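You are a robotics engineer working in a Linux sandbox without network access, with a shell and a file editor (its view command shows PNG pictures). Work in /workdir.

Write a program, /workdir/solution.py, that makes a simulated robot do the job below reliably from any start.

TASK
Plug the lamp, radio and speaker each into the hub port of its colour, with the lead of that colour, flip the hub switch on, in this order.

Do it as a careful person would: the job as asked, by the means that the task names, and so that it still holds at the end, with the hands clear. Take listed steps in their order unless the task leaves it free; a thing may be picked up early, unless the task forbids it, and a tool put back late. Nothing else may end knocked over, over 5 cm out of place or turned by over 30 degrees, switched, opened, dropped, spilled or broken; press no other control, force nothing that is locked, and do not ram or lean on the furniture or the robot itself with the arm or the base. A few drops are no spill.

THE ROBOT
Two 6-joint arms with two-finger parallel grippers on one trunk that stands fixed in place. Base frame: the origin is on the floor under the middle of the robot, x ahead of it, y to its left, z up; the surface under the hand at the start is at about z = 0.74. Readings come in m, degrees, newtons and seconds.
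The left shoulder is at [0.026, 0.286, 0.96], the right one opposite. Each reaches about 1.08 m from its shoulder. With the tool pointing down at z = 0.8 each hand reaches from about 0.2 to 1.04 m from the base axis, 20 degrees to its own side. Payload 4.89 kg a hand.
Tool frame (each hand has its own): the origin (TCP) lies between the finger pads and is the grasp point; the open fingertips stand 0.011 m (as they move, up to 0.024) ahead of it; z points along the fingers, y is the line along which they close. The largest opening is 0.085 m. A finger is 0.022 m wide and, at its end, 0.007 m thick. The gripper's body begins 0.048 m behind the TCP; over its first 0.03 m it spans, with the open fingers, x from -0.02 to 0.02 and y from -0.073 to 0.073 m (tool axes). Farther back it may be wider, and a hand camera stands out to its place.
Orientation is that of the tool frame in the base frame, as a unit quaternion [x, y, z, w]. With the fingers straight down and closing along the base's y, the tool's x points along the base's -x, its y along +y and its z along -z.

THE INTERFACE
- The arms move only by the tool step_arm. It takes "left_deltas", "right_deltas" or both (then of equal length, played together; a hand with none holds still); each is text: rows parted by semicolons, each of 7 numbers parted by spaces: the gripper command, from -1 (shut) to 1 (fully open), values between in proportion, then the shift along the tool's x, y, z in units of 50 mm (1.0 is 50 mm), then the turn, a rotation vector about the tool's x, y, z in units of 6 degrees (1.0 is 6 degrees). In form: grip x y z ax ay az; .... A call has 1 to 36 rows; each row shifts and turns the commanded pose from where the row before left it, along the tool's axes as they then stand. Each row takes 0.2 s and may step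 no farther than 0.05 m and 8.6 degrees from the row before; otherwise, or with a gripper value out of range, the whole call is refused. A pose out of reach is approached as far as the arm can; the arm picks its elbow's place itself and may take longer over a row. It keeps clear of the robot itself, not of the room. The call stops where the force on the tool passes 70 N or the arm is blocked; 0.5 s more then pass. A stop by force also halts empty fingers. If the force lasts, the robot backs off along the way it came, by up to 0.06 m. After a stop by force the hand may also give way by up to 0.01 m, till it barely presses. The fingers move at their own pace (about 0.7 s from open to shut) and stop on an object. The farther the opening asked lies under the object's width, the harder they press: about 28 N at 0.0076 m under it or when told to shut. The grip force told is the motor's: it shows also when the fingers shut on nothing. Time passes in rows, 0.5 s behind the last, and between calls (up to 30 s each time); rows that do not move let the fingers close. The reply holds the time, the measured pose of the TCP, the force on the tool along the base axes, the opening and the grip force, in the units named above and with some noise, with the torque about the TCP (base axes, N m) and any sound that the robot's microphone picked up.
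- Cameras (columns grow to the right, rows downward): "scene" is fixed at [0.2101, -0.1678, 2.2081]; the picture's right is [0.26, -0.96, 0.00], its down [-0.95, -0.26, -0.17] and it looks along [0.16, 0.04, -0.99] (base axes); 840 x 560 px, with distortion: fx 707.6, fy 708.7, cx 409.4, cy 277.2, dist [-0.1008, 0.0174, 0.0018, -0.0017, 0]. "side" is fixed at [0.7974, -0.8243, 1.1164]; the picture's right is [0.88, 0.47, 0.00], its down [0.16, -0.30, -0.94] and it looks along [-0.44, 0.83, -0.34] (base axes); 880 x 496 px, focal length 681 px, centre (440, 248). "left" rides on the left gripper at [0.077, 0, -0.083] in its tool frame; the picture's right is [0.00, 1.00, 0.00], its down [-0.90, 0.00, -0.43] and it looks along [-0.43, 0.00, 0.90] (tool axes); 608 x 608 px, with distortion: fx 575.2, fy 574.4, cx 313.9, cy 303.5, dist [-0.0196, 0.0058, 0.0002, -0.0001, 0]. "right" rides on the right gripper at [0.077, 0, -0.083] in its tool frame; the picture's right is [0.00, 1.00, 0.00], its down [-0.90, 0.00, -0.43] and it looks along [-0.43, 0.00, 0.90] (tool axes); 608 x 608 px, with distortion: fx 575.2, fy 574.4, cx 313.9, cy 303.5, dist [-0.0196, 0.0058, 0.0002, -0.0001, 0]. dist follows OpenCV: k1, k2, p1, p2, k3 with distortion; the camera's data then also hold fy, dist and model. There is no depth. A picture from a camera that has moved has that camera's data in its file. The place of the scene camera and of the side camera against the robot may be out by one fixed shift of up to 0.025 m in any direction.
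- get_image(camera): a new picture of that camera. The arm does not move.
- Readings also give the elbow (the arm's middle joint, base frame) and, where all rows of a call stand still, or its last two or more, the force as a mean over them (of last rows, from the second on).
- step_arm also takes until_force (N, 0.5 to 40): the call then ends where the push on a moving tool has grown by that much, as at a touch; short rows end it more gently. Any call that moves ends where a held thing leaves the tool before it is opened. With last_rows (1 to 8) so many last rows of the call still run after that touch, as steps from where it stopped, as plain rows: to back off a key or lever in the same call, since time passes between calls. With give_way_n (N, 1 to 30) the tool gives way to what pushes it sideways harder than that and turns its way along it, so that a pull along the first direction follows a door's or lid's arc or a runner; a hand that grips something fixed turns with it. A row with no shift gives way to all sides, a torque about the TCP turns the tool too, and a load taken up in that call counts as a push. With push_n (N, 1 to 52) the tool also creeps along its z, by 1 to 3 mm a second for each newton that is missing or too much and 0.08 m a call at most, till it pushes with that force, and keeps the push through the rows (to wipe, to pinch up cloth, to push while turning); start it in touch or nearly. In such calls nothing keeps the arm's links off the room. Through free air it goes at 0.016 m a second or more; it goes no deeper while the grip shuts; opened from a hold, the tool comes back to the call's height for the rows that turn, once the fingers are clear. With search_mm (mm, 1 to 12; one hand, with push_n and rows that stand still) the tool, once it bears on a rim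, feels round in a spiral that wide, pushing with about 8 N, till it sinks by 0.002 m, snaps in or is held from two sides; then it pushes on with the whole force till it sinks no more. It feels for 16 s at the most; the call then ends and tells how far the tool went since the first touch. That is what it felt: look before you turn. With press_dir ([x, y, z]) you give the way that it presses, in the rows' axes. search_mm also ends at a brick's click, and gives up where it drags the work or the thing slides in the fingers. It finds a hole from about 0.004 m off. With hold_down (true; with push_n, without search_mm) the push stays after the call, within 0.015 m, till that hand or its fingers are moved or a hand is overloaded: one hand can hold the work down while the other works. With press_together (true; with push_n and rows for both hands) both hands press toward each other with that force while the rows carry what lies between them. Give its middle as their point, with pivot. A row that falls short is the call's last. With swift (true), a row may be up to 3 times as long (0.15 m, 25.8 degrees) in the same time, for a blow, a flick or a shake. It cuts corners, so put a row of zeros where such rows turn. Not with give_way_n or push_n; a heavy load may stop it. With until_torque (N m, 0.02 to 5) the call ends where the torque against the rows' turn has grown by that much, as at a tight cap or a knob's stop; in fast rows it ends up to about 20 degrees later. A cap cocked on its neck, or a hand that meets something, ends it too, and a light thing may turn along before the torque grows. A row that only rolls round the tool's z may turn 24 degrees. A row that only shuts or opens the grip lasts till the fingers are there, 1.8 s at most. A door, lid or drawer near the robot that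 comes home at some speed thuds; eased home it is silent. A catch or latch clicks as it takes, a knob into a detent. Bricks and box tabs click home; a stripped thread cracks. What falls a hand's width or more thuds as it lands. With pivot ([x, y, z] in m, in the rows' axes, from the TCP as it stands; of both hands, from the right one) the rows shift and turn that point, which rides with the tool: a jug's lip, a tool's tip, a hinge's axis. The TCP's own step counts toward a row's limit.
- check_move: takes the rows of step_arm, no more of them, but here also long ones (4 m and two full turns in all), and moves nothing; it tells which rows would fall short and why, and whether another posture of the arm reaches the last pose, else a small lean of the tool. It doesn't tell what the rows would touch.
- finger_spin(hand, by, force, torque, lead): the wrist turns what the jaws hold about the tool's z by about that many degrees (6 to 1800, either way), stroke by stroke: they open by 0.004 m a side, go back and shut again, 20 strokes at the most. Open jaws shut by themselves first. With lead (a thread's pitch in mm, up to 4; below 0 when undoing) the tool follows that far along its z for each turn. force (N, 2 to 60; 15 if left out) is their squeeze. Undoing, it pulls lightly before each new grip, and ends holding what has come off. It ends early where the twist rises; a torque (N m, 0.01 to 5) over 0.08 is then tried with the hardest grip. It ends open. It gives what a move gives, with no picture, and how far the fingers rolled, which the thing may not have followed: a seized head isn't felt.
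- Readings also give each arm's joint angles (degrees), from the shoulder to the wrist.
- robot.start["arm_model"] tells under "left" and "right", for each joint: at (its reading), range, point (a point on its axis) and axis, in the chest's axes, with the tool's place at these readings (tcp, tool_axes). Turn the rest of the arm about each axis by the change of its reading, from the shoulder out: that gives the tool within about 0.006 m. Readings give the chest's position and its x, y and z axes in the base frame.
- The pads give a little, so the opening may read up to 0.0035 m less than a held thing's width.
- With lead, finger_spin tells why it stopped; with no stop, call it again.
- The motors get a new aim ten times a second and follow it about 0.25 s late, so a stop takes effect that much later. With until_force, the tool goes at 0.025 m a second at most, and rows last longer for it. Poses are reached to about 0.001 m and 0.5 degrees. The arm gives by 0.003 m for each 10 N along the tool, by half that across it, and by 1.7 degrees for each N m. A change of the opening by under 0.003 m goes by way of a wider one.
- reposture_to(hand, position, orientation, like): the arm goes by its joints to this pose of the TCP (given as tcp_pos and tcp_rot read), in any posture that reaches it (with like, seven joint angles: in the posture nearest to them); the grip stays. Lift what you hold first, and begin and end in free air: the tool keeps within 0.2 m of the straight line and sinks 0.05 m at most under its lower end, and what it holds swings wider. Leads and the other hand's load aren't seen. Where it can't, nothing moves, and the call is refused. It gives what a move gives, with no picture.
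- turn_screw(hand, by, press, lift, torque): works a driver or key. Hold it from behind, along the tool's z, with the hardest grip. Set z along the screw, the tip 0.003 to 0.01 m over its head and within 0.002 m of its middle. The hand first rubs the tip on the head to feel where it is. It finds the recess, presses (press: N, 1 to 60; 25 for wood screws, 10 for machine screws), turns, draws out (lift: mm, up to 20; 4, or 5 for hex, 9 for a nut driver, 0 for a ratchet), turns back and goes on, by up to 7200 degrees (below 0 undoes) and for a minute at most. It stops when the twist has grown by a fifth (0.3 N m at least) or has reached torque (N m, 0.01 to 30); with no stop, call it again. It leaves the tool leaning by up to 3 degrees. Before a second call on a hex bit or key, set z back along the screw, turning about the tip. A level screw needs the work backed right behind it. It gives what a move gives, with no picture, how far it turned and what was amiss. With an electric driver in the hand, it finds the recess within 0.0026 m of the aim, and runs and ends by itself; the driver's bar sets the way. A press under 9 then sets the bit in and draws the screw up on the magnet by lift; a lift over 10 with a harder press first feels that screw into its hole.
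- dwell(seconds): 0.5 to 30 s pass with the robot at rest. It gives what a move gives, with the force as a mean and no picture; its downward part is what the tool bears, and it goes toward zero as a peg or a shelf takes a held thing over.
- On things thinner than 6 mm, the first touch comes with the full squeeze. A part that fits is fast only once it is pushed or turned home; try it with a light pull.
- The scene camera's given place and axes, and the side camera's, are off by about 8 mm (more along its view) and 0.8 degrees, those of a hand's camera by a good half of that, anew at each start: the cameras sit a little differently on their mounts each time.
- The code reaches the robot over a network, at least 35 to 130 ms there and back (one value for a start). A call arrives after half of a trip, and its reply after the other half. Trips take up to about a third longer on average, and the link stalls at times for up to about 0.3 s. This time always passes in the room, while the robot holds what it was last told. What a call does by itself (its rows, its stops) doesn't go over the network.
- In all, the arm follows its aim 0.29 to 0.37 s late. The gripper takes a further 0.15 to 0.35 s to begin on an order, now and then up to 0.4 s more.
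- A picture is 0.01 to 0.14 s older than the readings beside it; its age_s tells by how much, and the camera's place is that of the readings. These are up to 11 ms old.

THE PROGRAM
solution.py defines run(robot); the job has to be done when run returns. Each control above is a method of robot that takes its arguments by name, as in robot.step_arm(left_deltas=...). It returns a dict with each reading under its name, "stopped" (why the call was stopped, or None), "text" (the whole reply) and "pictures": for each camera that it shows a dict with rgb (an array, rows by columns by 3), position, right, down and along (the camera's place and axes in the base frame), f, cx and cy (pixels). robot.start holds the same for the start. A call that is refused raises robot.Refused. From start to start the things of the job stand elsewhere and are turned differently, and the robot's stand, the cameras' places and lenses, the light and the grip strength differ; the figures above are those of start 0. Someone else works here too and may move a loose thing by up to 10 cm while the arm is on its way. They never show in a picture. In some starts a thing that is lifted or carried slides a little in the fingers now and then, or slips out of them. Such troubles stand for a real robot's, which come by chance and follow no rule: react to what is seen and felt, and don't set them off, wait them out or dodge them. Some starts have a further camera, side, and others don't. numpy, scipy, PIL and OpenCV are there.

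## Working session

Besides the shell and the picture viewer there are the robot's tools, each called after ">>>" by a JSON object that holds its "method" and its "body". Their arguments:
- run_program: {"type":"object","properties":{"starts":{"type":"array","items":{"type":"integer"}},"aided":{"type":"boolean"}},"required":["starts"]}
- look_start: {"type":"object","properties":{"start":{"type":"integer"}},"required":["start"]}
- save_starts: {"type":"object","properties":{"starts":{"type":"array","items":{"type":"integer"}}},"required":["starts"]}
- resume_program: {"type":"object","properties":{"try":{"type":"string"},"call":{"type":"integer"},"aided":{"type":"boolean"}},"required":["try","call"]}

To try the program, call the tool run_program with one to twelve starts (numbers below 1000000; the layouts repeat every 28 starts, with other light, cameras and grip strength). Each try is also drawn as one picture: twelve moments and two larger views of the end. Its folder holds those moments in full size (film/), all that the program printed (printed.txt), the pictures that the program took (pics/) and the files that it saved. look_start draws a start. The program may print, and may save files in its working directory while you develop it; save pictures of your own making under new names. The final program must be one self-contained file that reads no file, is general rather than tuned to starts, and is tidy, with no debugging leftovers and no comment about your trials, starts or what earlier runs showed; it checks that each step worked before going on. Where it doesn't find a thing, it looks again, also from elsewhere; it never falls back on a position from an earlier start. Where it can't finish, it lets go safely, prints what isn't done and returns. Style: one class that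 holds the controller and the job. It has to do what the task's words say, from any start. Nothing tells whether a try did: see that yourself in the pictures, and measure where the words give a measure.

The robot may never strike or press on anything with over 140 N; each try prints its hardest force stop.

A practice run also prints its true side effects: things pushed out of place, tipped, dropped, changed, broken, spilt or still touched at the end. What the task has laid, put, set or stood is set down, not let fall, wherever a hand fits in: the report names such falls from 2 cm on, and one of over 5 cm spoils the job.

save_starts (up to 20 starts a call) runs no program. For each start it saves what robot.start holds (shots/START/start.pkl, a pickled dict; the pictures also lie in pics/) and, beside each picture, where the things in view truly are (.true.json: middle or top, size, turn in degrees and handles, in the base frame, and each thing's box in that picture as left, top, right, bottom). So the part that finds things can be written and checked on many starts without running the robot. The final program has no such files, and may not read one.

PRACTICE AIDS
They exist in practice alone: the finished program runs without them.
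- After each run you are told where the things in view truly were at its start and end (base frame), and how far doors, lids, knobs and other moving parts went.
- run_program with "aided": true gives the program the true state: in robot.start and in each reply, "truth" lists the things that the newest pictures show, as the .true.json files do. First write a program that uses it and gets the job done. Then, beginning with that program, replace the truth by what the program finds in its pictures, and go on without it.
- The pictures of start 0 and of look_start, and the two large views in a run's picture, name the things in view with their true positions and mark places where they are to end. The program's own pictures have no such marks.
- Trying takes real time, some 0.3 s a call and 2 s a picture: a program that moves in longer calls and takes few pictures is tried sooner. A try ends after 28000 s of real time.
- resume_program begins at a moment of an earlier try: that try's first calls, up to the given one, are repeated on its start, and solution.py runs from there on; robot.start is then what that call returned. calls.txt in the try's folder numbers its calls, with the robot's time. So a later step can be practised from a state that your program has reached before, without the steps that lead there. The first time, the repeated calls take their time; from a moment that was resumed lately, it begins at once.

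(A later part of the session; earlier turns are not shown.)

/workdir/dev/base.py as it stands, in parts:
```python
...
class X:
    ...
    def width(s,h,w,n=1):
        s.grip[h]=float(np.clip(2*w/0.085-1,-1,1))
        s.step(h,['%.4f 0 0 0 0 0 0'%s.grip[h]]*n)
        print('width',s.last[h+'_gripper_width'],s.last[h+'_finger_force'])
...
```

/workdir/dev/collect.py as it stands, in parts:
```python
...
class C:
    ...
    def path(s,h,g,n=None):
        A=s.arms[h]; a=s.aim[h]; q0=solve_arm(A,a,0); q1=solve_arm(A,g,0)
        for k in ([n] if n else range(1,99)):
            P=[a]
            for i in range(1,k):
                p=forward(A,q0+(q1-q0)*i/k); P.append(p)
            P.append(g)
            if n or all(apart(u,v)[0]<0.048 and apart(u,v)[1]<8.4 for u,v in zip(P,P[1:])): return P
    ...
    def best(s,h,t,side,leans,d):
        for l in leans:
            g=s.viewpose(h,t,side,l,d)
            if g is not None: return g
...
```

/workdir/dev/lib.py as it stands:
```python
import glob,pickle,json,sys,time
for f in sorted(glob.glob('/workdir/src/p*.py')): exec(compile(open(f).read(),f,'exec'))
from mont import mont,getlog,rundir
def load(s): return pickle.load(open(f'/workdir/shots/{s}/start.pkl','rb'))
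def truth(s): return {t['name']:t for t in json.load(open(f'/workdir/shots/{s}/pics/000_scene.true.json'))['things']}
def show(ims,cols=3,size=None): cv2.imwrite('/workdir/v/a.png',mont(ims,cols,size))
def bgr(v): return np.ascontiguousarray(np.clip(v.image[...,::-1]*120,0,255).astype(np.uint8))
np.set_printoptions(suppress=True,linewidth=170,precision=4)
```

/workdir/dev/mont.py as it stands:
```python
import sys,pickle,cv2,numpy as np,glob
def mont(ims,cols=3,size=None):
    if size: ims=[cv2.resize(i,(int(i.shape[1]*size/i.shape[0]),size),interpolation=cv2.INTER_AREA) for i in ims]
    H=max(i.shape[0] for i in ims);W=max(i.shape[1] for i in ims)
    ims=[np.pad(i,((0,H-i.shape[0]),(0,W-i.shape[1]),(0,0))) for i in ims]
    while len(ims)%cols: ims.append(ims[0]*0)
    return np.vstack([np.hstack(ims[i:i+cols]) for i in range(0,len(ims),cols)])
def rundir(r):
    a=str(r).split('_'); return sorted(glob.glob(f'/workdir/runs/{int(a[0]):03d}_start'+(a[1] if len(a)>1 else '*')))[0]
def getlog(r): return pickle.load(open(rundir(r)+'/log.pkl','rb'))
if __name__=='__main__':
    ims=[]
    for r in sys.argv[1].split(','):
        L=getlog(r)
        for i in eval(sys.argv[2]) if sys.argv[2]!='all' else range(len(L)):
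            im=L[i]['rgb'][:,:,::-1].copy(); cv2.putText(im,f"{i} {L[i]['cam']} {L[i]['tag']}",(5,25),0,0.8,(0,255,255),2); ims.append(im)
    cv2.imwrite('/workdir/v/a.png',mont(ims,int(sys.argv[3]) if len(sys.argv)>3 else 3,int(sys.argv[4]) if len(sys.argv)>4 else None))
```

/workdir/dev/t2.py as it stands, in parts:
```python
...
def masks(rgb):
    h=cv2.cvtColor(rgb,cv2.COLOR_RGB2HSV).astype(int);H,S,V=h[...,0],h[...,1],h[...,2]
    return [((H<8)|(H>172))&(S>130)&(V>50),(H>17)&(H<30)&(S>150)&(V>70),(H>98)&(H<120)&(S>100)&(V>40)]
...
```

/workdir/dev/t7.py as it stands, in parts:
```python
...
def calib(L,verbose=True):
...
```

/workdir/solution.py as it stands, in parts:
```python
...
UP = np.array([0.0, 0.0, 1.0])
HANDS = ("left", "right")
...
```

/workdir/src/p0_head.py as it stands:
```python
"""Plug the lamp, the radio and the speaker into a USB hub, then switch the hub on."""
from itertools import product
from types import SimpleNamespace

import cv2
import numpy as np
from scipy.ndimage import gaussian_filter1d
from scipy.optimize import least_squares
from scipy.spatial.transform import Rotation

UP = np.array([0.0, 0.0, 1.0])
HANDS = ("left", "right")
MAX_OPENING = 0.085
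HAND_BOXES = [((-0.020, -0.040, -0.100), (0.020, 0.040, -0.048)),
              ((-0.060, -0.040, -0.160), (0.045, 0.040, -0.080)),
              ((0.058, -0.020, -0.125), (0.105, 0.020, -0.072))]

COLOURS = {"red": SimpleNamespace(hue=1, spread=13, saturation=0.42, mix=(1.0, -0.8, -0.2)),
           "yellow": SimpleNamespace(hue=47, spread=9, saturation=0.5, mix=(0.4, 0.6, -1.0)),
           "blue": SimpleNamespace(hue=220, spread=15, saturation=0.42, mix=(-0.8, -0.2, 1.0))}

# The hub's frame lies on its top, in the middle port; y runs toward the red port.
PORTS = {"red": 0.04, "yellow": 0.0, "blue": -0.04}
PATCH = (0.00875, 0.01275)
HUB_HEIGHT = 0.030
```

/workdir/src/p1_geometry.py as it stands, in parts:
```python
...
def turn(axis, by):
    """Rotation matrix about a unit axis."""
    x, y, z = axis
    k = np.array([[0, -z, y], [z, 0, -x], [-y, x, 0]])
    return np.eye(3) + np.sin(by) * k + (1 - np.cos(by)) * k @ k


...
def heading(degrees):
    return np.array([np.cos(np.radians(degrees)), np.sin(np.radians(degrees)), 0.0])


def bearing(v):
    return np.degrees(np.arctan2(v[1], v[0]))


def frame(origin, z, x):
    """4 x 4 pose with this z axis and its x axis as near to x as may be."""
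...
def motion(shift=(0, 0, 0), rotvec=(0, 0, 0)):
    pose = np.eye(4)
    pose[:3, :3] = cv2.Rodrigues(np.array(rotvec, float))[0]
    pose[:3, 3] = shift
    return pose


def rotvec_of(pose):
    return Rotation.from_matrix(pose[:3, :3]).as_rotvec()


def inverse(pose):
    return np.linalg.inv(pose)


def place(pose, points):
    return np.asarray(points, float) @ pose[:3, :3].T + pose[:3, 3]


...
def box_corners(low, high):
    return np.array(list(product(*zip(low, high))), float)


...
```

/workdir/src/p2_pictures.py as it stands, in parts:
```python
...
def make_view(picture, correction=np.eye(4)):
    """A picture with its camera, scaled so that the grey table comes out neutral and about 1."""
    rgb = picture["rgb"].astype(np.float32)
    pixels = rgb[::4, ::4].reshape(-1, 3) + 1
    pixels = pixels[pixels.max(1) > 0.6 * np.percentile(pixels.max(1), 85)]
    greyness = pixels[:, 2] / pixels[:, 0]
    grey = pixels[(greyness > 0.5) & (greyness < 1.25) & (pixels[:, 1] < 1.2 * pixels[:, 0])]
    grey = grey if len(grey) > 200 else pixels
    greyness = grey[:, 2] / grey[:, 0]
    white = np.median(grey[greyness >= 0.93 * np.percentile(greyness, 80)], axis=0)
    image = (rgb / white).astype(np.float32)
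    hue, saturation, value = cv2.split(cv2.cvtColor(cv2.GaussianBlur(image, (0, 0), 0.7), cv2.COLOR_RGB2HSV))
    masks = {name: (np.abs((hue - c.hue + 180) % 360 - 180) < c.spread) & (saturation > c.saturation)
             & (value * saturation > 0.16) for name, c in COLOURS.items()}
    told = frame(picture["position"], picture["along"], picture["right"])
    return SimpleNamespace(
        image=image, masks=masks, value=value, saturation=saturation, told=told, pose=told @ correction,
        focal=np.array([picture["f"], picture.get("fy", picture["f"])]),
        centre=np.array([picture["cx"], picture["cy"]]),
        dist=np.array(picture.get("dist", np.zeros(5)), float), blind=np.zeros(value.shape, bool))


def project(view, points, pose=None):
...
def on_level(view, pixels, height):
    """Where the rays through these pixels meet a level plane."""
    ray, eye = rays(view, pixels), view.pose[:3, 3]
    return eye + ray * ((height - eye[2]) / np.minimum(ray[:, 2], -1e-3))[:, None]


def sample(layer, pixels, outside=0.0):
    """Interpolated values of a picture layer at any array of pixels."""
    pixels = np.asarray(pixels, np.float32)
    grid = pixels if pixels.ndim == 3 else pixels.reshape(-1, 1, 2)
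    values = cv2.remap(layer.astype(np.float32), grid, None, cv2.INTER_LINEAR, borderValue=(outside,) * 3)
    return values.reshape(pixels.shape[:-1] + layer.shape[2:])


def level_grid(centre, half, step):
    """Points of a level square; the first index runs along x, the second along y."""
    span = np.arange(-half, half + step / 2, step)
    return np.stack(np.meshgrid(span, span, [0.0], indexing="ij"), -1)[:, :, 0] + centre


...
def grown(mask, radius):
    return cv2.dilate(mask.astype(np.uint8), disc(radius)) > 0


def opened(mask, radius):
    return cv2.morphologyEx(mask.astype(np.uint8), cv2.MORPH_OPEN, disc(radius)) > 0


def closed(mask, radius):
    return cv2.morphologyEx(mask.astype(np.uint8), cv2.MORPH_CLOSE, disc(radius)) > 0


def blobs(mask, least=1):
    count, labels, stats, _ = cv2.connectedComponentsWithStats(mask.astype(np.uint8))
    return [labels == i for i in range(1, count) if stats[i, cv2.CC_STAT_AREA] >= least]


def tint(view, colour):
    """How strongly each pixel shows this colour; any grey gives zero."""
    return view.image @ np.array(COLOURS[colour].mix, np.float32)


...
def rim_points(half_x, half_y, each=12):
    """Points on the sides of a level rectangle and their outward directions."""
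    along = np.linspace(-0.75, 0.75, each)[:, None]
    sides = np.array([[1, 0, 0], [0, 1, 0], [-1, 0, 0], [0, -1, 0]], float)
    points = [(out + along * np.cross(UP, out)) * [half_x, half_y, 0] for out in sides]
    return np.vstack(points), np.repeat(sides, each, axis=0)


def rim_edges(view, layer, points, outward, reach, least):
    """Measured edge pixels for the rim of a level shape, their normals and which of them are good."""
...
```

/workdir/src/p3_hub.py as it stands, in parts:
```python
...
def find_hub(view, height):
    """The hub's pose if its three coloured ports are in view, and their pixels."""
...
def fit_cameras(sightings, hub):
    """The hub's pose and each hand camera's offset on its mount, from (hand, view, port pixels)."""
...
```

```bash
cd /workdir && python3 dev/mont.py 9_4 all 5 330 && python3 - <<'E'
import sys; sys.path.insert(0,'dev')
from lib import *
for r in ('9_4','9_19','9_26'):
    L=getlog(r); print(r,[(i,p['cam'][0],p['tag']) for i,p in enumerate(L)])
p=L[0]
print({k:v for k,v in p.items() if k not in('rgb','read','truth')})
for k,v in p['truth'].items(): print(k,v)
E
```

```text
9_4 [(0, 'l', 'survey'), (1, 'r', 'survey'), (2, 'l', 'cal'), (3, 'l', 'cal'), (4, 'l', 'cal'), (5, 'l', 'cal'), (6, 'l', 'red lamp'), (7, 'l', 'red lead usb-a plug'), (8, 'l', 'yellow lead usb-a plug'), (9, 'r', 'cal'), (10, 'r', 'cal'), (11, 'r', 'cal'), (12, 'r', 'cal'), (13, 'r', 'yellow radio'), (14, 'r', 'blue speaker'), (15, 'r', 'red lead usb-c plug'), (16, 'r', 'yellow lead usb-c plug'), (17, 'r', 'blue lead usb-c plug')]
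9_19 [(0, 'l', 'survey'), (1, 'r', 'survey'), (2, 'l', 'cal'), (3, 'l', 'cal'), (4, 'l', 'cal'), (5, 'l', 'cal'), (6, 'l', 'red lamp'), (7, 'l', 'red lead usb-a plug'), (8, 'l', 'yellow lead usb-a plug'), (9, 'r', 'cal'), (10, 'r', 'cal'), (11, 'r', 'cal'), (12, 'r', 'cal'), (13, 'r', 'yellow radio'), (14, 'r', 'blue speaker'), (15, 'r', 'red lead usb-c plug'), (16, 'r', 'yellow lead usb-c plug'), (17, 'r', 'blue lead usb-c plug')]
9_26 [(0, 'l', 'survey'), (1, 'r', 'survey'), (2, 'l', 'cal'), (3, 'l', 'cal'), (4, 'l', 'cal'), (5, 'l', 'cal'), (6, 'l', 'red lamp'), (7, 'l', 'red lead usb-a plug'), (8, 'l', 'yellow lead usb-a plug'), (9, 'r', 'cal'), (10, 'r', 'cal'), (11, 'r', 'cal'), (12, 'r', 'cal'), (13, 'r', 'yellow radio'), (14, 'r', 'blue speaker'), (15, 'r', 'red lead usb-c plug'), (16, 'r', 'yellow lead usb-c plug'), (17, 'r', 'blue lead usb-c plug')]
{'position': array([0.6121, 0.2386, 1.1979]), 'right': array([-0.0036,  1.    , -0.0013]), 'down': array([0.9953, 0.0038, 0.0964]), 'along': array([ 0.0964, -0.001 , -0.9953]), 'f': 575.2, 'cx': 313.9, 'cy': 303.5, 'fy': 574.4, 'dist': array([-0.0196,  0.0058,  0.0002, -0.0001,  0.    ]), 'model': 'radial', 'age_s': 0.045, 'cam': 'left', 'tag': 'survey'}
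short red lead {'name': 'short red lead', 'centre': [0.667, -0.042, 0.742], 'corners': [[0.644, 0.134, 0.744], [0.691, -0.218, 0.743], [0.691, -0.218, 0.743], [0.644, 0.134, 0.744]], 'top_z': 0.744}
red lead usb-a plug {'name': 'red lead usb-a plug', 'centre': [0.641, 0.152, 0.744], 'size': [0.016, 0.008, 0.036], 'yaw': -172.0, 'tilt': 90, 'foot_top_z': [0.74, 0.748]}
red lead usb-c plug {'name': 'red lead usb-c plug', 'centre': [0.693, -0.233, 0.743], 'size': [0.011, 0.006, 0.029], 'yaw': 8.0, 'tilt': 90, 'foot_top_z': [0.74, 0.746]}
short yellow lead {'name': 'short yellow lead', 'centre': [0.622, 0.054, 0.742], 'corners': [[0.608, 0.231, 0.744], [0.636, -0.123, 0.743], [0.636, -0.123, 0.743], [0.608, 0.231, 0.744]], 'top_z': 0.744}
yellow lead usb-a plug {'name': 'yellow lead usb-a plug', 'centre': [0.607, 0.249, 0.744], 'size': [0.016, 0.008, 0.036], 'yaw': -176.0, 'tilt': 90, 'foot_top_z': [0.74, 0.748]}
yellow lead usb-c plug {'name': 'yellow lead usb-c plug', 'centre': [0.637, -0.138, 0.743], 'size': [0.011, 0.006, 0.029], 'yaw': 4.0, 'tilt': 90, 'foot_top_z': [0.74, 0.746]}
short blue lead {'name': 'short blue lead', 'centre': [0.512, 0.039, 0.742], 'corners': [[0.498, 0.216, 0.744], [0.525, -0.139, 0.743], [0.525, -0.139, 0.743], [0.498, 0.216, 0.744]], 'top_z': 0.744}
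blue lead usb-a plug {'name': 'blue lead usb-a plug', 'centre': [0.497, 0.234, 0.744], 'size': [0.016, 0.008, 0.036], 'yaw': -176.0, 'tilt': 90, 'foot_top_z': [0.74, 0.748]}
blue lead usb-c plug {'name': 'blue lead usb-c plug', 'centre': [0.526, -0.153, 0.743], 'size': [0.011, 0.006, 0.029], 'yaw': 4.0, 'tilt': 90, 'foot_top_z': [0.74, 0.746]}
hub switch {'name': 'hub switch', 'centre': [0.695, 0.04, 0.772], 'moves': 'turns', 'axis': [0.0, 1.0, 0.0], 'pivot': [0.695, 0.04, 0.771], 'now': -12.0, 'shut_open': [-12.0, 12.0]}
green cell {'name': 'green cell', 'centre': [0.608, -0.31, 0.761], 'size': [0.065, 0.018, 0.018], 'yaw': 90.0, 'tilt': 3, 'foot_top_z': [0.751, 0.77]}
cell rest {'name': 'cell rest', 'centre': [0.63, -0.31, 0.75], 'size': [0.084, 0.176, 0.021], 'yaw': -90.0, 'tilt': 0, 'foot_top_z': [0.74, 0.761]}
red lamp {'name': 'red lamp', 'centre': [0.759, 0.2, 0.77], 'size': [0.052, 0.054, 0.06], 'yaw': -117.0, 'tilt': 0, 'foot_top_z': [0.74, 0.8]}
yellow radio {'name': 'yellow radio', 'centre': [0.645, -0.042, 0.764], 'size': [0.058, 0.05, 0.052], 'yaw': -88.0, 'tilt': 94, 'foot_top_z': [0.735, 0.793]}
blue speaker {'name': 'blue speaker', 'centre': [0.772, -0.093, 0.769], 'size': [0.056, 0.056, 0.058], 'yaw': -109.0, 'tilt': 0, 'foot_top_z': [0.74, 0.798]}
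```

View /workdir/v/a.png

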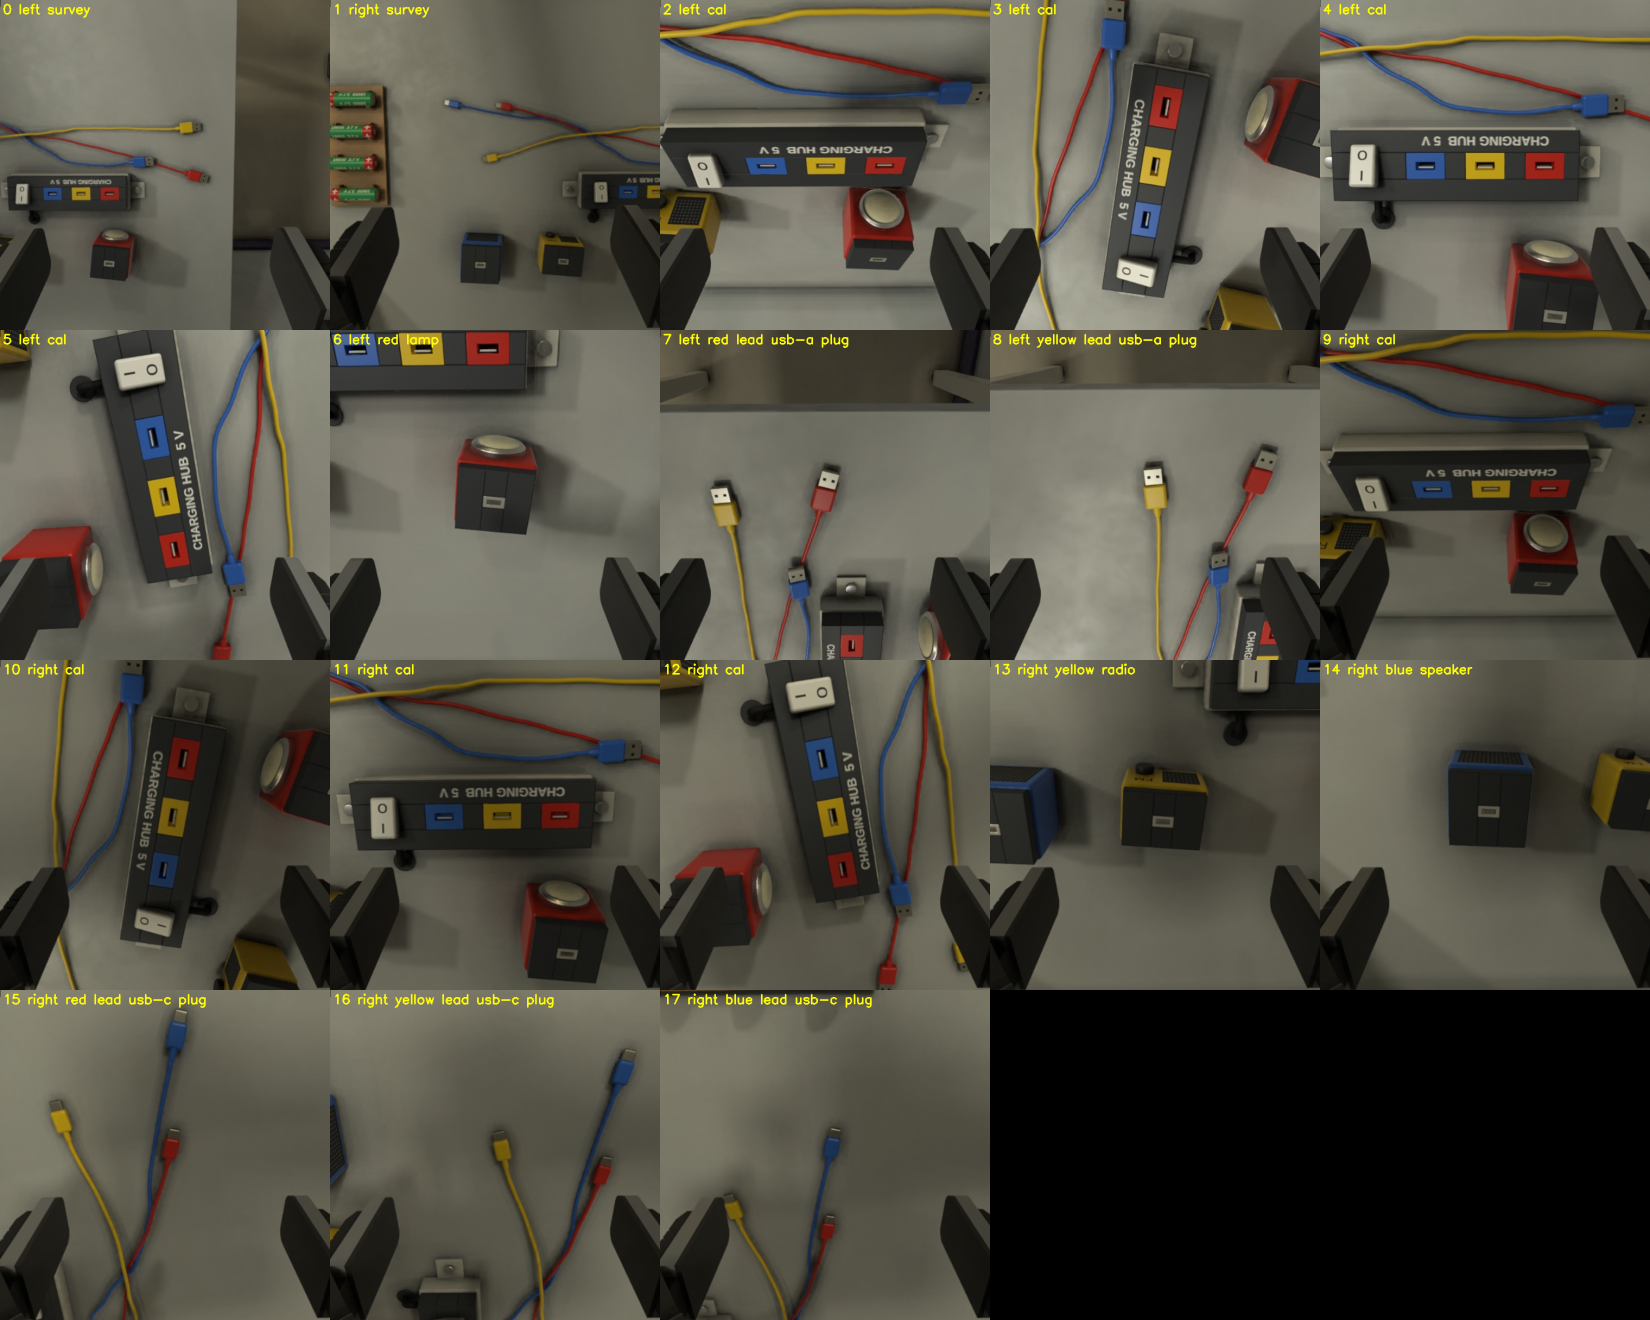

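```bash
cd /workdir && cat > dev/t8.py <<'E'
from lib import *
from t7 import calib
for r in ('9_4','9_19','9_26'):
    L=getlog(r)
    (hub,m,rms),S=calib(L)
    print(r,rms,bearing(hub[:3,0]))
    rim,outward=rim_points(*PATCH)
    E=[]
    for hand,view,_ in S:
        view.pose=view.told@m[hand]
        o=[]
        for colour,y in PORTS.items():
            pts=rim+[0,y,0]
            px,n,good=rim_edges(view,tint(view,colour),place(hub,pts),outward@hub[:3,:3].T,4,0.15)
            res=np.sum((px-project(view,place(hub,pts)))*n,1)
            o.append(np.round(np.median(res.reshape(4,-1),1),1).tolist())
        print(hand,o)
    for p in L:
        if p['tag']!='cal':continue
        h=p['cam']
        T=np.eye(4);T[:3,:3]=Rotation.from_quat(p['read'][h+'_tcp_rot']).as_matrix();T[:3,3]=p['read'][h+'_tcp_pos']
        x=inverse(T)@frame(p['position'],p['along'],p['right']); print(h,np.r_[x[:3,3]*1e3,np.degrees(rotvec_of(x))].round(2),p['age_s'])
E
cd dev && python3 t8.py
```

```text
none survey right
9_4 1.2306832919477435 0.5249259603018184
left [[0.0, 0.4, 0.5, -0.5], [0.6, 1.9, -0.0, -1.4], [1.2, 2.3, -0.5, -1.2]]
left [[0.9, 3.0, -0.0, -1.9], [0.7, 3.2, 0.6, -1.5], [0.1, 2.3, 0.8, -1.0]]
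left [[0.4, -0.4, 0.1, 1.0], [0.6, 0.6, 0.1, 0.4], [0.7, 0.7, 0.1, 0.5]]
left [[2.5, 0.8, -1.5, 0.1], [2.1, 0.8, -1.2, 0.0], [1.6, 1.1, -0.9, -0.5]]
right [[-0.0, 0.4, 0.3, 0.8], [-0.2, 0.4, 0.0, 0.4], [-0.1, 0.7, -0.1, -0.2]]
right [[0.1, -2.5, 1.3, 3.5], [0.1, -2.1, 1.2, 2.9], [0.0, -1.5, 0.8, 1.7]]
right [[0.7, 0.0, 0.2, 1.4], [0.5, -0.3, 0.3, 1.3], [0.3, 0.0, 0.4, 0.5]]
right [[-1.6, -1.4, 2.5, 2.0], [-1.5, -0.7, 2.4, 1.4], [-1.4, -0.2, 2.3, 1.1]]
left [ 76.43   0.23 -83.66 -19.84 -19.88  88.25] 0.092
left [ 77.37   0.34 -83.84 -19.89 -20.16  88.34] 0.096
left [ 76.84   0.04 -83.74 -19.78 -19.97  88.34] 0.08
left [ 76.9    0.14 -83.82 -20.08 -19.71  88.46] 0.073
right [ 77.45  -1.03 -83.14 -19.81 -19.8   88.29] 0.079
right [ 76.01  -0.99 -82.63 -20.01 -20.15  88.28] 0.073
right [ 77.4   -0.78 -82.64 -19.77 -19.98  88.33] 0.09
right [ 78.15   0.51 -82.24 -20.01 -19.79  88.36] 0.094
none survey right
9_19 1.229189690873781 0.09096505126626757
left [[0.2, 0.4, -0.1, -0.2], [0.1, 1.5, -0.3, -0.6], [0.5, 1.2, -0.4, -0.1]]
left [[-0.6, 1.4, 1.5, -0.3], [-0.8, 1.8, 2.2, -0.4], [-1.6, 1.8, 2.0, -1.7]]
left [[-0.4, 0.1, 1.2, 0.3], [0.0, 1.2, 1.2, -0.5], [0.3, 0.8, 0.7, 0.2]]
left [[0.9, 1.5, -0.2, -1.4], [0.8, 2.5, 0.2, -2.0], [0.3, 3.1, 0.4, -2.6]]
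right [[0.3, -1.1, 0.1, 2.2], [-0.0, -1.5, 0.3, 2.0], [-0.4, -1.2, 0.6, 1.1]]
right [[2.6, -1.2, -1.8, 1.8], [2.8, -0.6, -1.8, 1.3], [2.6, -0.5, -2.1, 0.5]]
right [[0.8, 0.3, -0.3, 0.8], [0.5, 0.1, -0.0, 0.8], [0.3, 0.2, 0.0, -0.1]]
right [[-0.4, -1.0, 1.1, 1.8], [0.0, -1.3, 0.7, 2.2], [0.4, -1.5, 0.2, 2.3]]
left [ 76.45   0.35 -83.4  -20.13 -19.97  88.52] 0.053
left [ 77.37   0.05 -83.74 -19.9  -19.93  88.49] 0.034
left [ 77.47  -0.02 -84.03 -20.15 -20.02  88.45] 0.024
left [ 76.74  -0.15 -83.69 -20.08 -20.01  88.44] 0.037
right [ 76.28  -1.57 -82.6  -20.1  -19.81  88.43] 0.032
right [ 75.59   0.32 -82.94 -19.9  -19.89  88.39] 0.056
right [ 76.33  -1.03 -82.76 -20.13 -19.95  88.42] 0.046
right [ 77.62  -0.88 -82.6  -20.11 -20.13  88.39] 0.036
none survey right
9_26 1.0624063891746016 0.11192139242124946
left [[0.8, 0.1, -0.4, 1.2], [0.6, -0.1, -0.3, 0.9], [0.3, 0.2, -0.0, -0.3]]
left [[0.8, -1.6, 0.3, 2.5], [1.2, -0.9, 0.4, 2.2], [1.1, -0.7, -0.5, 0.9]]
left [[0.4, -0.2, 0.8, 1.7], [0.1, -0.6, 1.0, 1.7], [-0.3, -0.4, 0.5, 0.5]]
left [[-0.9, -0.9, 1.8, 1.9], [-0.7, -0.8, 1.5, 1.8], [-0.5, -0.9, 1.0, 1.4]]
right [[-0.8, 0.3, 0.7, -0.5], [-0.4, 1.7, 0.5, -0.9], [-0.1, 1.6, 0.4, -0.2]]
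right [[0.5, 1.5, 0.5, -0.4], [-0.0, 1.7, 1.1, -0.5], [-0.7, 1.6, 1.4, -1.1]]
right [[0.5, 0.1, 0.3, 0.1], [0.8, 1.5, 0.1, -0.5], [1.1, 1.3, -0.3, 0.1]]
right [[2.4, 0.8, -1.5, -0.5], [2.1, 1.8, -1.0, -1.1], [1.7, 2.1, -0.7, -1.5]]
left [ 76.8   -0.27 -83.62 -19.98 -19.94  88.33] 0.039
left [ 76.65  -0.07 -83.51 -19.83 -20.08  88.35] 0.033
left [ 77.3   -0.32 -83.56 -19.87 -19.85  88.31] 0.04
left [ 77.02   0.09 -83.56 -19.96 -19.86  88.4 ] 0.037
right [ 76.68   1.07 -82.9  -19.97 -19.9   88.37] 0.046
right [ 77.74  -0.08 -82.51 -19.94 -19.98  88.33] 0.02
right [ 76.66   0.84 -82.99 -19.87 -19.89  88.35] 0.041
right [ 76.16   0.   -82.89 -20.1  -19.99  88.3 ] 0.024
```

```bash
cd /workdir && cat > dev/t8.py <<'E'
from lib import *
NOM=frame([0.077,0,-0.083],[-0.43,0,0.9],[0,1,0])
def tool(p,h=None):
    h=h or p['cam']
    T=np.eye(4);T[:3,:3]=Rotation.from_quat(p['read'][h+'_tcp_rot']).as_matrix();T[:3,3]=p['read'][h+'_tcp_pos'];return T
if __name__=='__main__':
 for r in ('9_4','9_19','9_26'):
    L=getlog(r)
    for mode in ('told','read'):
      for hands in (['left'],['right'],HANDS):
        S=[]
        for p in L:
            if p['tag']=='cal' and p['cam'] in hands:
                v=make_view(p)
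                if mode=='read': v.told=v.pose=tool(p)@NOM
                h,px=find_hub(v,0.77); S.append((p['cam'],v,px))
        hub,m,rms=fit_cameras(S,h)
        print(r,mode,len(hands),hands[0],round(rms,2),(hub[:3,3]*1e3).round(1),round(bearing(hub[:3,0]),2),*[(m[k][:3,3]*1e3).round(1) for k in hands],*[np.degrees(rotvec_of(m[k])).round(2) for k in hands])
    print(L[0]['truth']['hub switch']['centre'])
E
cd dev && python3 t8.py
```

```text
9_4 told 1 left 0.62 [744.5  69.7 770.2] 0.57 [ 3.1 -3.2  1.3] [-0.65  0.24 -0.21]
9_4 told 1 right 0.59 [743.7  68.5 769.6] 0.4 [-1.4  5.2 -4.3] [-0.04 -0.06  0.11]
9_4 told 2 left 1.23 [744.1  69.2 769.9] 0.52 [ 6.6 -5.5  1.6] [-4.9  8.3 -4.5] [-1.18 -0.81 -0.27] [0.68 0.97 0.11]
9_4 read 1 left 0.56 [745.1  69.9 769.9] 0.15 [ 6.1 -1.7  0.8] [-0.27 -0.49  0.05]
9_4 read 1 right 0.48 [744.8  70.  770.4] 0.09 [-1.2  6.  -4.6] [ 0.18 -0.06  0.31]
9_4 read 2 left 0.57 [744.9  70.  770.1] 0.09 [ 6.1 -2.1  0.6] [-0.9  5.7 -4.2] [-0.38 -0.48  0.11] [ 0.13 -0.13  0.31]
[0.745, -0.01, 0.772]
9_19 told 1 left 0.48 [745.1 170.6 770.7] 0.38 [-4.2 -6.3 -2.7] [-0.02  0.06 -0.58]
9_19 told 1 right 0.54 [745.8 169.2 770.2] -0.25 [ -1.8  -1.4 -10.3] [-0.16 -0.08  0.1 ]
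9_19 told 2 left 1.23 [745.4 169.9 770.5] 0.09 [ 0.6 -4.3 -2.7] [ -5.   -1.5 -10.6] [ 0.49 -1.3  -0.44] [-0.18  0.87 -0.09]
9_19 read 1 left 0.61 [745.  170.  769.8] -0.23 [-3.5 -4.5 -3. ] [ 0.5  -0.16  0.08]
9_19 read 1 right 0.4 [745.1 169.7 770.9] -0.13 [ -2.6  -1.2 -10.6] [-0.19  0.07  0.06]
9_19 read 2 left 0.59 [745.1 169.9 770.1] -0.36 [-2.4 -3.7 -3.4] [-2.8 -2.5 -9.7] [ 0.65 -0.48  0.16] [-0.42  0.15  0.29]
[0.745, 0.09, 0.772]
9_26 told 1 left 0.5 [694.5 120.  770.8] 0.34 [-2.1 -4.   4.5] [-0.02  0.17 -0.61]
9_26 told 1 right 0.5 [694.7 121.2 769.8] 0.3 [ 1.   2.4 -2. ] [ 0.26 -0.33 -0.06]
9_26 told 2 left 1.06 [694.6 120.6 770.5] 0.11 [-5.  -3.9  4.9] [ 5.8  3.4 -2.6] [ 0.    1.05 -0.33] [ 0.48 -1.72 -0.03]
9_26 read 1 left 0.53 [695.  120.2 769.8] 0.31 [-2.7 -4.2  5.1] [-0.    0.33 -0.59]
9_26 read 1 right 0.5 [694.9 120.1 769.6] -0.32 [ 1.6  2.4 -1.5] [ 0.32 -0.52  0.44]
9_26 read 2 left 0.53 [694.9 120.2 769.7] 0.05 [-1.9 -4.4  5.2] [ 0.3  2.7 -1.6] [-0.04  0.09 -0.39] [ 0.37 -0.18  0.15]
[0.695, 0.04, 0.772]
```

```bash
cd /workdir && cat > dev/cal.py <<'E'
from lib import *
NOM=frame([0.077,0,-0.083],[-0.43,0,0.9],[0,1,0])
def tool(p,h=None):
    h=h or p['cam']
    T=np.eye(4);T[:3,:3]=Rotation.from_quat(p['read'][h+'_tcp_rot']).as_matrix();T[:3,3]=p['read'][h+'_tcp_pos'];return T
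def calib(L):
    S=[]
    for p in L:
        if p['tag']=='cal':
            v=make_view(p); v.told=v.pose=tool(p)@NOM
            h,px=find_hub(v,0.77)
            if h is not None: S.append((p['cam'],v,px)); hub=h
    hub,m,rms=fit_cameras(S,hub)
    V=[]
    for p in L:
        v=make_view(p); v.pose=tool(p)@NOM@m[p['cam']]; V.append(v)
    return hub,m,V
def rect(v,c,z,half=0.03,step=0.000125,rot=0):
    g=level_grid(np.zeros(3),half,step)@turn(UP,np.radians(rot)).T+[c[0],c[1],z]
    px=project(v,g).astype(np.float32)
    im=cv2.remap(v.image,px,None,cv2.INTER_CUBIC)
    return np.ascontiguousarray(np.clip(im[...,::-1]*150,0,255).astype(np.uint8))
E
cat > dev/t9.py <<'E'
from cal import *
ims=[]
for r in ('9_4','9_19'):
    L=getlog(r); hub,m,V=calib(L)
    for i in (7,15,16,6):
        p=L[i]; t=p['truth'][p['tag']]
        z=t['foot_top_z'][1]
        im=rect(V[i],t['centre'],z,0.025,0.000125,t['yaw']+(90 if i==6 else 0))
        for k in range(0,401,40):
            cv2.line(im,(k,0),(k,8),(0,255,0)); cv2.line(im,(0,k),(8,k),(0,255,0))
        cv2.circle(im,(200,200),2,(0,255,0),-1)
        ims.append(im)
show(ims,4)
E
cd dev && python3 t9.py && echo ok
```

```text
ok
```

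View /workdir/v/a.png

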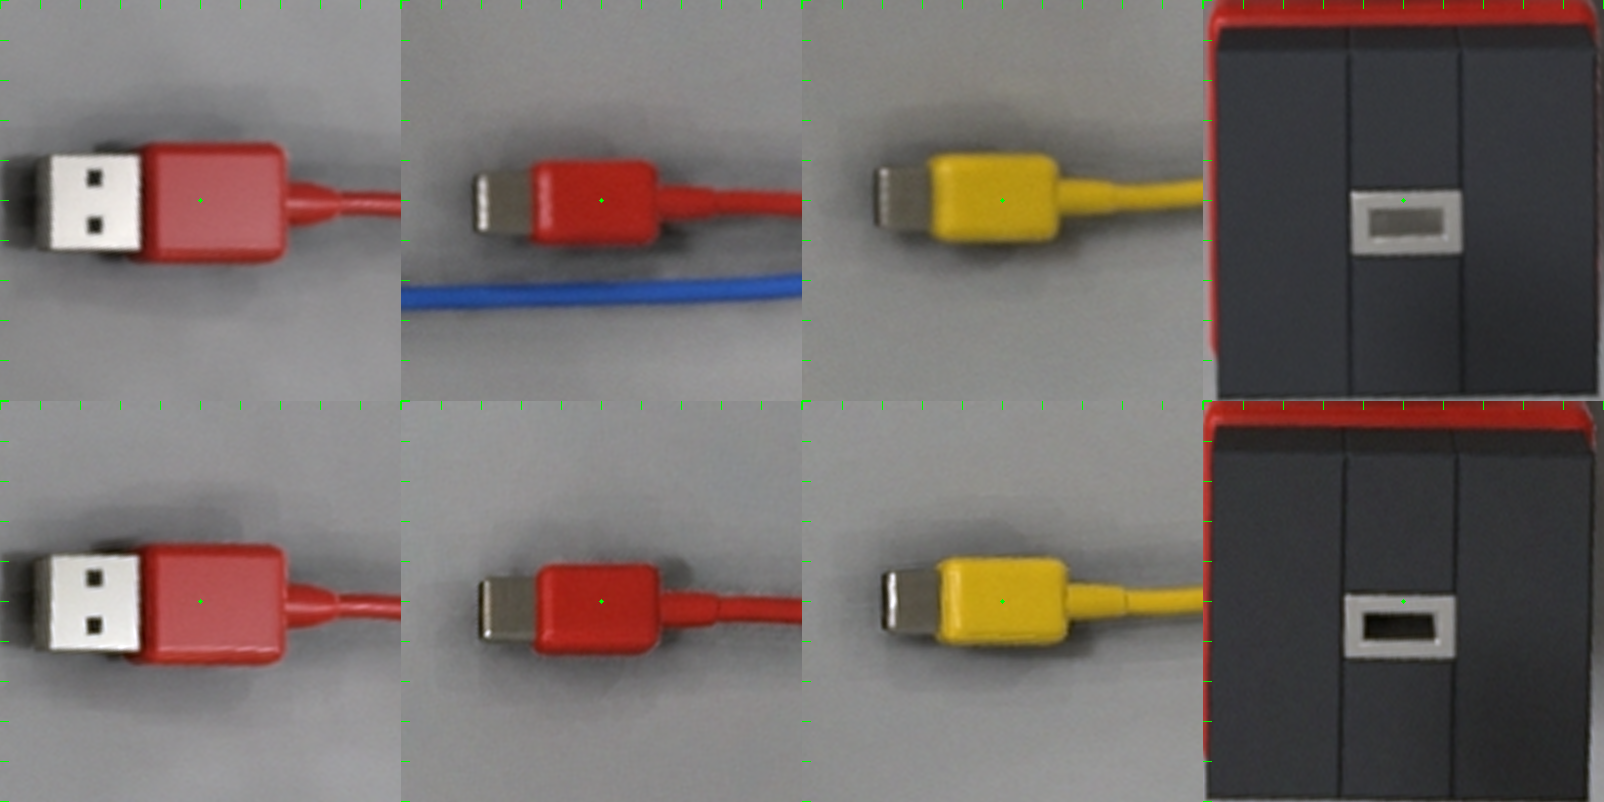

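```bash
cd /workdir && python3 - <<'E'
import re
p='src/p0_head.py'; s=open(p).read()
s=s.replace('''HUB_HEIGHT = 0.030
''','''HUB_HEIGHT = 0.030

# A plug's frame lies in the front face of its body; z runs toward its tip, y across its width.
PLUGS = {"A": SimpleNamespace(body=(0.0080, 0.0152, 0.0180), shell=(0.0045, 0.0120, 0.0115), relief=0.0024),
         "C": SimpleNamespace(body=(0.0060, 0.0107, 0.0155), shell=(0.0025, 0.0080, 0.0068), relief=0.0021)}
ROUNDING = 0.0018
CABLE_RADIUS = 0.00175
LEAD_LENGTH = 0.355

# A device's frame lies in the socket on its top; y runs along the socket.
DEVICES = {"red": SimpleNamespace(name="lamp", height=0.060),
           "yellow": SimpleNamespace(name="radio", height=0.052),
           "blue": SimpleNamespace(name="speaker", height=0.058)}
SOCKET_RIM = (0.0039, 0.0069)
''')
open(p,'w').write(s)
E
cat > src/p4_plugs.py <<'E'
# ---------------------------------------------------------------- plugs

def plug_parts(kind):
    """Body, strain relief and shell of a plug, each as points and a radius round their hull."""
    plug = PLUGS[kind]
    x, y, length = plug.body[0] / 2 - ROUNDING, plug.body[1] / 2 - ROUNDING, plug.body[2]
    body = box_corners((-x, -y, ROUNDING - length), (x, y, -ROUNDING))
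    relief = np.array([[0, 0, -length], [0, 0, -length - 0.014]])
    x, y = plug.shell[0] / 2, plug.shell[1] / 2
    return (body, ROUNDING), (relief, plug.relief), (box_corners((-x, -y, 0), (x, y, plug.shell[2])), 0.0)


def pixels_per_metre(view, point):
    return view.focal[0] / max(place(inverse(view.pose), point)[2], 0.02)


def part_distances(view, kind, pose, pixels):
    """How far these pixels lie outside the outline of each part of a plug, in pixels."""
    scale, distances = pixels_per_metre(view, pose[:3, 3]), []
    for points, radius in plug_parts(kind):
        corners = project(view, place(pose, points))
        sides = corners[1:] - corners[0]
        sides = sides[:, ::-1] * [1, -1] / (np.linalg.norm(sides, axis=1)[:, None] + 1e-9)
        ways = np.vstack([sides, -sides, COMPASS]).T
        distances.append((pixels @ ways - (corners @ ways).max(0)).max(1) - radius * scale)
    return distances


def colour_distance(view, kind, pose, pixels):
    """How far these pixels lie outside the coloured part of a plug, of which the shell may hide some."""
    body, relief, shell = part_distances(view, kind, pose, pixels)
    if place(inverse(pose), view.pose[:3, 3])[2] > 0:
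        body = np.maximum(body, -shell)
    return np.minimum(body, relief)


def hidden(view, colour):
    """Pixels where something else may hide this colour."""
    if colour not in view.hidden:
        others = np.any([mask for name, mask in view.masks.items() if name != colour], axis=0)
        view.hidden[colour] = view.blind | grown(others, 3)
    return view.hidden[colour]


def colour_outline(view, colour):
    """The pixels along the outlines of everything in this colour."""
    if colour not in view.outlines:
        lines, _ = cv2.findContours(closed(view.masks[colour], 1).astype(np.uint8), cv2.RETR_LIST, cv2.CHAIN_APPROX_NONE)
        pixels = np.vstack([line[:, 0] for line in lines] + [np.zeros((0, 2), int)])
        inside = np.all((pixels > 1) & (pixels < np.array(view.value.shape[::-1]) - 2), axis=1)
        view.outlines[colour] = pixels[inside & ~hidden(view, colour)[pixels[:, 1], pixels[:, 0]]].astype(float)
    return view.outlines[colour]


def fit_plug(views, colour, kind, guess, spread):
    """The pose whose outline fits the pictures best. `spread` is how far the guess may be off, in mm and degrees."""
    spread = np.r_[np.array(spread[:3]) / 1000, np.radians(spread[3:])]
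    middle = motion((0, 0, -PLUGS[kind].body[2] / 2))

    def unpack(x):
        return guess @ middle @ motion(x[:3] * spread[:3], x[3:6] * spread[3:]) @ inverse(middle)

    def misses(x, outlines):
        pose = unpack(x)
        parts = [colour_distance(view, kind, pose, pixels) - 0.6 * x[6] for view, pixels in zip(views, outlines)]
        return np.concatenate([3 * np.sign(p) * np.sqrt(np.log1p((p / soft) ** 2)) * soft / 3 for p in parts] + [2 * x])

    x = np.zeros(7)
    for reach, soft in ((0.006, 5.0), (0.0025, 2.0), (0.001, 1.0)):
        outlines = []
        for view in views:
            pose, pixels = unpack(x), colour_outline(view, colour)
            scale = pixels_per_metre(view, pose[:3, 3])
            pixels = pixels[np.linalg.norm(pixels - project(view, (pose @ middle)[:3, 3]), axis=1) < 0.016 * scale + reach * scale]
            near = np.abs(colour_distance(view, kind, pose, pixels)) < reach * scale + 1.5
            outlines.append(pixels[near & (part_distances(view, kind, pose, pixels)[0] < 0.006 * scale)])
        x = least_squares(misses, x, args=(outlines,), diff_step=None, max_nfev=12, xtol=1e-3, ftol=1e-3).x
    return unpack(x)


def plug_match(view, colour, kind, pose):
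    """From 0 to 1, how well the colour fills the plug's outline and keeps out of its surroundings."""
    scale = pixels_per_metre(view, pose[:3, 3])
    middle = project(view, place(pose, (0, 0, -PLUGS[kind].body[2] / 2)))
    pixels = middle + level_grid(np.zeros(3), 0.017, 0.0005)[..., :2].reshape(-1, 2) * scale
    seen = sample(hidden(view, colour), pixels, 1.0) < 0.5
    coloured = sample(view.masks[colour], pixels) > 0.5
    body = part_distances(view, kind, pose, pixels)[0]
    distance = colour_distance(view, kind, pose, pixels)
    inside, near = (distance < -0.7) & (body < 0.006 * scale), (distance > 0.7) & (body < 0.003 * scale + 1)
    if np.sum(inside & seen) < 0.25 * np.sum(inside):
        return 0.0
    return np.sum(coloured & inside & seen) / np.sum((inside | near & coloured) & seen)


def lying_plug(kind, middle, toward, table, on_edge=False):
    """The pose of a plug that lies on a level with the middle of its body here."""
    thick, wide, long = PLUGS[kind].body
    origin = np.array([middle[0], middle[1], table + (wide if on_edge else thick) / 2]) + heading(toward) * long / 2
    return frame(origin, heading(toward), heading(toward + 90) if on_edge else UP)


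def find_plugs(view, colour, table, ignore):
    """All plugs of this colour that lie in view, the best match first."""
    scale = view.focal[0] / ((view.pose[2, 3] - table) / -view.pose[2, 2])
    mask = view.masks[colour] & ~ignore
    mask = closed(mask, max(1, 0.0008 * scale)) | closed(mask, 0.003 * scale) & hidden(view, colour) & ~view.blind
    found = []
    for blob in blobs(opened(mask, 0.0026 * scale), 10):
        spots = on_level(view, np.argwhere(blob)[:, ::-1], table + 0.004)
        size = cv2.minAreaRect(spots[:, :2].astype(np.float32))[1]
        if min(size) > 0.028 or max(size) < 0.008 or max(size) > 0.07:
            continue
        depth = cv2.distanceTransform(blob.astype(np.uint8), cv2.DIST_L2, 3)[blob]
        middle = spots[depth > 0.8 * depth.max()].mean(0)
        tails = mask & grown(blob, 0.006 * scale) & ~grown(blob, 0.0015 * scale)
        fits = []
        for tail in sorted(blobs(tails, 4), key=np.sum)[-3:]:
            toward = bearing(middle - on_level(view, [np.argwhere(tail).mean(0)[::-1]], table + 0.004)[0])
            for kind, on_edge in product(PLUGS, (False, True)):
                pose = fit_plug([view], colour, kind, lying_plug(kind, middle, toward, table, on_edge),
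                                (4, 1, 4, 4, 15, 8) if on_edge else (1, 4, 4, 15, 4, 8))
                match = plug_match(view, colour, kind, pose) - 0.04 * on_edge
                fits.append(SimpleNamespace(kind=kind, pose=pose, match=match))
        if fits:
            found.append(max(fits, key=lambda fit: fit.match))
    return sorted(found, key=lambda fit: -fit.match)


E
python3 - <<'E'
p='/workdir/src/p2_pictures.py'; s=open(p).read()
s=s.replace("blind=np.zeros(value.shape, bool))","blind=np.zeros(value.shape, bool),\n        hidden={}, outlines={})")
open(p,'w').write(s)
p='/workdir/src/p0_head.py'; s=open(p).read()
s=s.replace('HANDS =','COMPASS = np.array([[np.cos(a), np.sin(a)] for a in np.linspace(0, 2 * np.pi, 48, endpoint=False)])\nHANDS =')
open(p,'w').write(s)
E
cat > dev/t10.py <<'E'
from cal import *
def draw(v,colour,kind,pose,txt='',half=0.024):
    sc=pixels_per_metre(v,pose[:3,3]); c=project(v,place(pose,(0,0,-0.007)))
    g=np.stack(np.meshgrid(np.linspace(-half,half,260),np.linspace(-half,half,260)),-1)*sc+c
    im=np.ascontiguousarray(np.clip(cv2.remap(v.image,g.astype(np.float32),None,cv2.INTER_CUBIC)[...,::-1]*150,0,255).astype(np.uint8))
    d=colour_distance(v,kind,pose,g.reshape(-1,2)).reshape(260,260); sh=part_distances(v,kind,pose,g.reshape(-1,2))[2].reshape(260,260)
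    px=2*half*sc/260
    im[np.abs(sh)<0.5*px]=(255,255,0); im[np.abs(d)<0.5*px]=(0,255,0)
    bl=sample(v.blind,g)>0.5; im[bl^grown(bl,1)]=(255,0,255)
    cv2.putText(im,txt,(3,15),0,0.5,(255,255,255),1); return im
if __name__=='__main__':
  ims=[]
  for r in ('9_4','9_19','9_26'):
    L=getlog(r); hub,m,V=calib(L)
    for i in (0,1,7,15):
        for colour in COLOURS:
            t0=time.time(); F=find_plugs(V[i],colour,0.74,np.zeros((608,608),bool)); dt=time.time()-t0
            o=[]
            for f in F:
                t=L[i]['truth'][f'{colour} lead usb-{f.kind.lower()} plug']; P=PLUGS[f.kind]
                c=place(f.pose,(0,0,P.shell[2]-t['size'][2]/2))
                o.append(f"{f.kind} {f.match:.2f} {((c-t['centre'])*1e3).round(1)} {(bearing(f.pose[:3,2])+90-t['yaw']+180)%360-180:.0f}")
                if i>1 and f.match>0.6: ims.append(draw(V[i],colour,f.kind,f.pose,f'{r} {i} {f.kind} {f.match:.2f}'))
            print(r,i,colour[0],'%.1fs'%dt,' | '.join(o))
  show(ims,6)
E
cd dev && python3 t10.py
```

```text
9_4 0 r 2.9s A 0.99 [-1.8 -1.6 -0. ] 0 | A 0.68 [ 100.5 -115.9    3.4] 8
9_4 0 y 0.6s A 0.98 [-1.5 -1.5 -0. ] 0
9_4 0 b 0.7s A 1.00 [-0.6 -2.4 -3. ] -1
9_4 1 r 8.9s C 0.99 [-0.1 -0.2 -0. ] -0 | A 0.70 [ -16.5 -574.6    0. ] -61 | C 0.68 [ 127.8 -262.3   -0. ] -21 | A 0.67 [ -63.1 -574.3    0. ] -61 | C 0.66 [ -17.2 -259.     0.1] -53
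9_4 1 y 0.7s C 1.00 [-0.6 -0.  -0. ] 1
9_4 1 b 3.6s C 0.99 [-0.   0.9 -0. ] -0 | A 0.76 [ 123.4 -323.9    0.7] -9
9_4 7 r 3.8s A 0.98 [-0.1 -0.1 -0.3] -0 | A 0.85 [ 108.7 -161.5    3.5] -147
9_4 7 y 0.0s 
9_4 7 b 1.2s A 0.96 [ 0.2 -2.1 -3.1] -1
9_4 15 r 1.0s C 0.99 [ 0.  -0.3 -0. ] -0
9_4 15 y 0.9s C 0.99 [-0.3  0.2 -0.1] 1
9_4 15 b 1.0s C 0.99 [ 0.1  0.8 -0.1] -0
9_19 0 r 2.7s A 0.99 [-2.1 -1.8 -0. ] -0 | A 0.75 [ 93.7 -38.    3.7] 9
9_19 0 y 0.7s A 0.96 [-2.  -1.7  0. ] -3
9_19 0 b 0.7s A 0.99 [-3.5 -0.5 -0.1] 0
9_19 1 r 5.1s C 0.99 [ 1.6 -0.2 -0. ] -0 | A 0.70 [ -59.5 -582.2   -0.1] -10 | A 0.70 [ -10.1 -587.     0.1] -67 | C 0.67 [ 129.7 -285.    -0.1] 140
9_19 1 y 2.7s C 0.99 [ 1.   0.7 -0. ] 0 | A 0.78 [  16.8 -270.4    0. ] 24
9_19 1 b 4.2s C 1.00 [ 2.   1.2 -0. ] -0 | A 0.79 [ 341.7 -314.5    3.4] -173
9_19 7 r 1.1s A 0.99 [-0.1 -0.  -0.3] -1
9_19 7 y 2.1s A 0.96 [-0.5  0.9 -0.1] -1
9_19 7 b 0.0s 
9_19 15 r 0.9s C 0.99 [-0.   0.1 -0.1] -1
9_19 15 y 0.0s 
9_19 15 b 0.8s C 1.00 [ 0.4  1.1 -0.1] -0
9_26 0 r 1.9s A 0.99 [ 0.7 -0.2 -0. ] -1 | A 0.63 [100.4  36.8  -0.1] 145
9_26 0 y 0.8s A 0.98 [ 0.1  0.1 -0. ] -0
9_26 0 b 0.5s A 0.99 [-0.1 -0.4 -0.1] 1
9_26 1 r 8.0s C 0.99 [-1.4 -0.2 -0. ] 0 | C 0.68 [   7.8 -117.    -0.1] 82 | A 0.67 [ -30.6 -444.5    0.1] -80 | A 0.62 [  16.  -441.8    0. ] -60 | C 0.59 [-138.  -118.3    0.1] -70
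9_26 1 y 0.7s C 0.99 [-1.5 -0.3 -0. ] 1
9_26 1 b 2.7s C 0.99 [-1.1 -0.2 -0. ] 0 | C 0.52 [225.3  48.4   0. ] 114
9_26 7 r 1.5s A 0.99 [ 0.6 -0.4 -0.2] -1 | C 0.67 [ 45.7 417.6   2.3] 46
9_26 7 y 0.7s A 0.97 [ 0.4 -0.5 -0.3] -0
9_26 7 b 0.0s 
9_26 15 r 7.2s C 1.00 [-0.1  0.2  0. ] -0 | C 0.75 [   3.5 -100.6   -0.1] -95 | A 0.73 [ -43.4 -430.6   -0.6] 80 | A 0.71 [   5.3 -430.4   -0.5] 79
9_26 15 y 2.2s C 0.99 [ 0.2 -0.6 -0.1] -0 | A 0.77 [  43.4 -305.3   -0.3] -57
9_26 15 b 0.0s 
```

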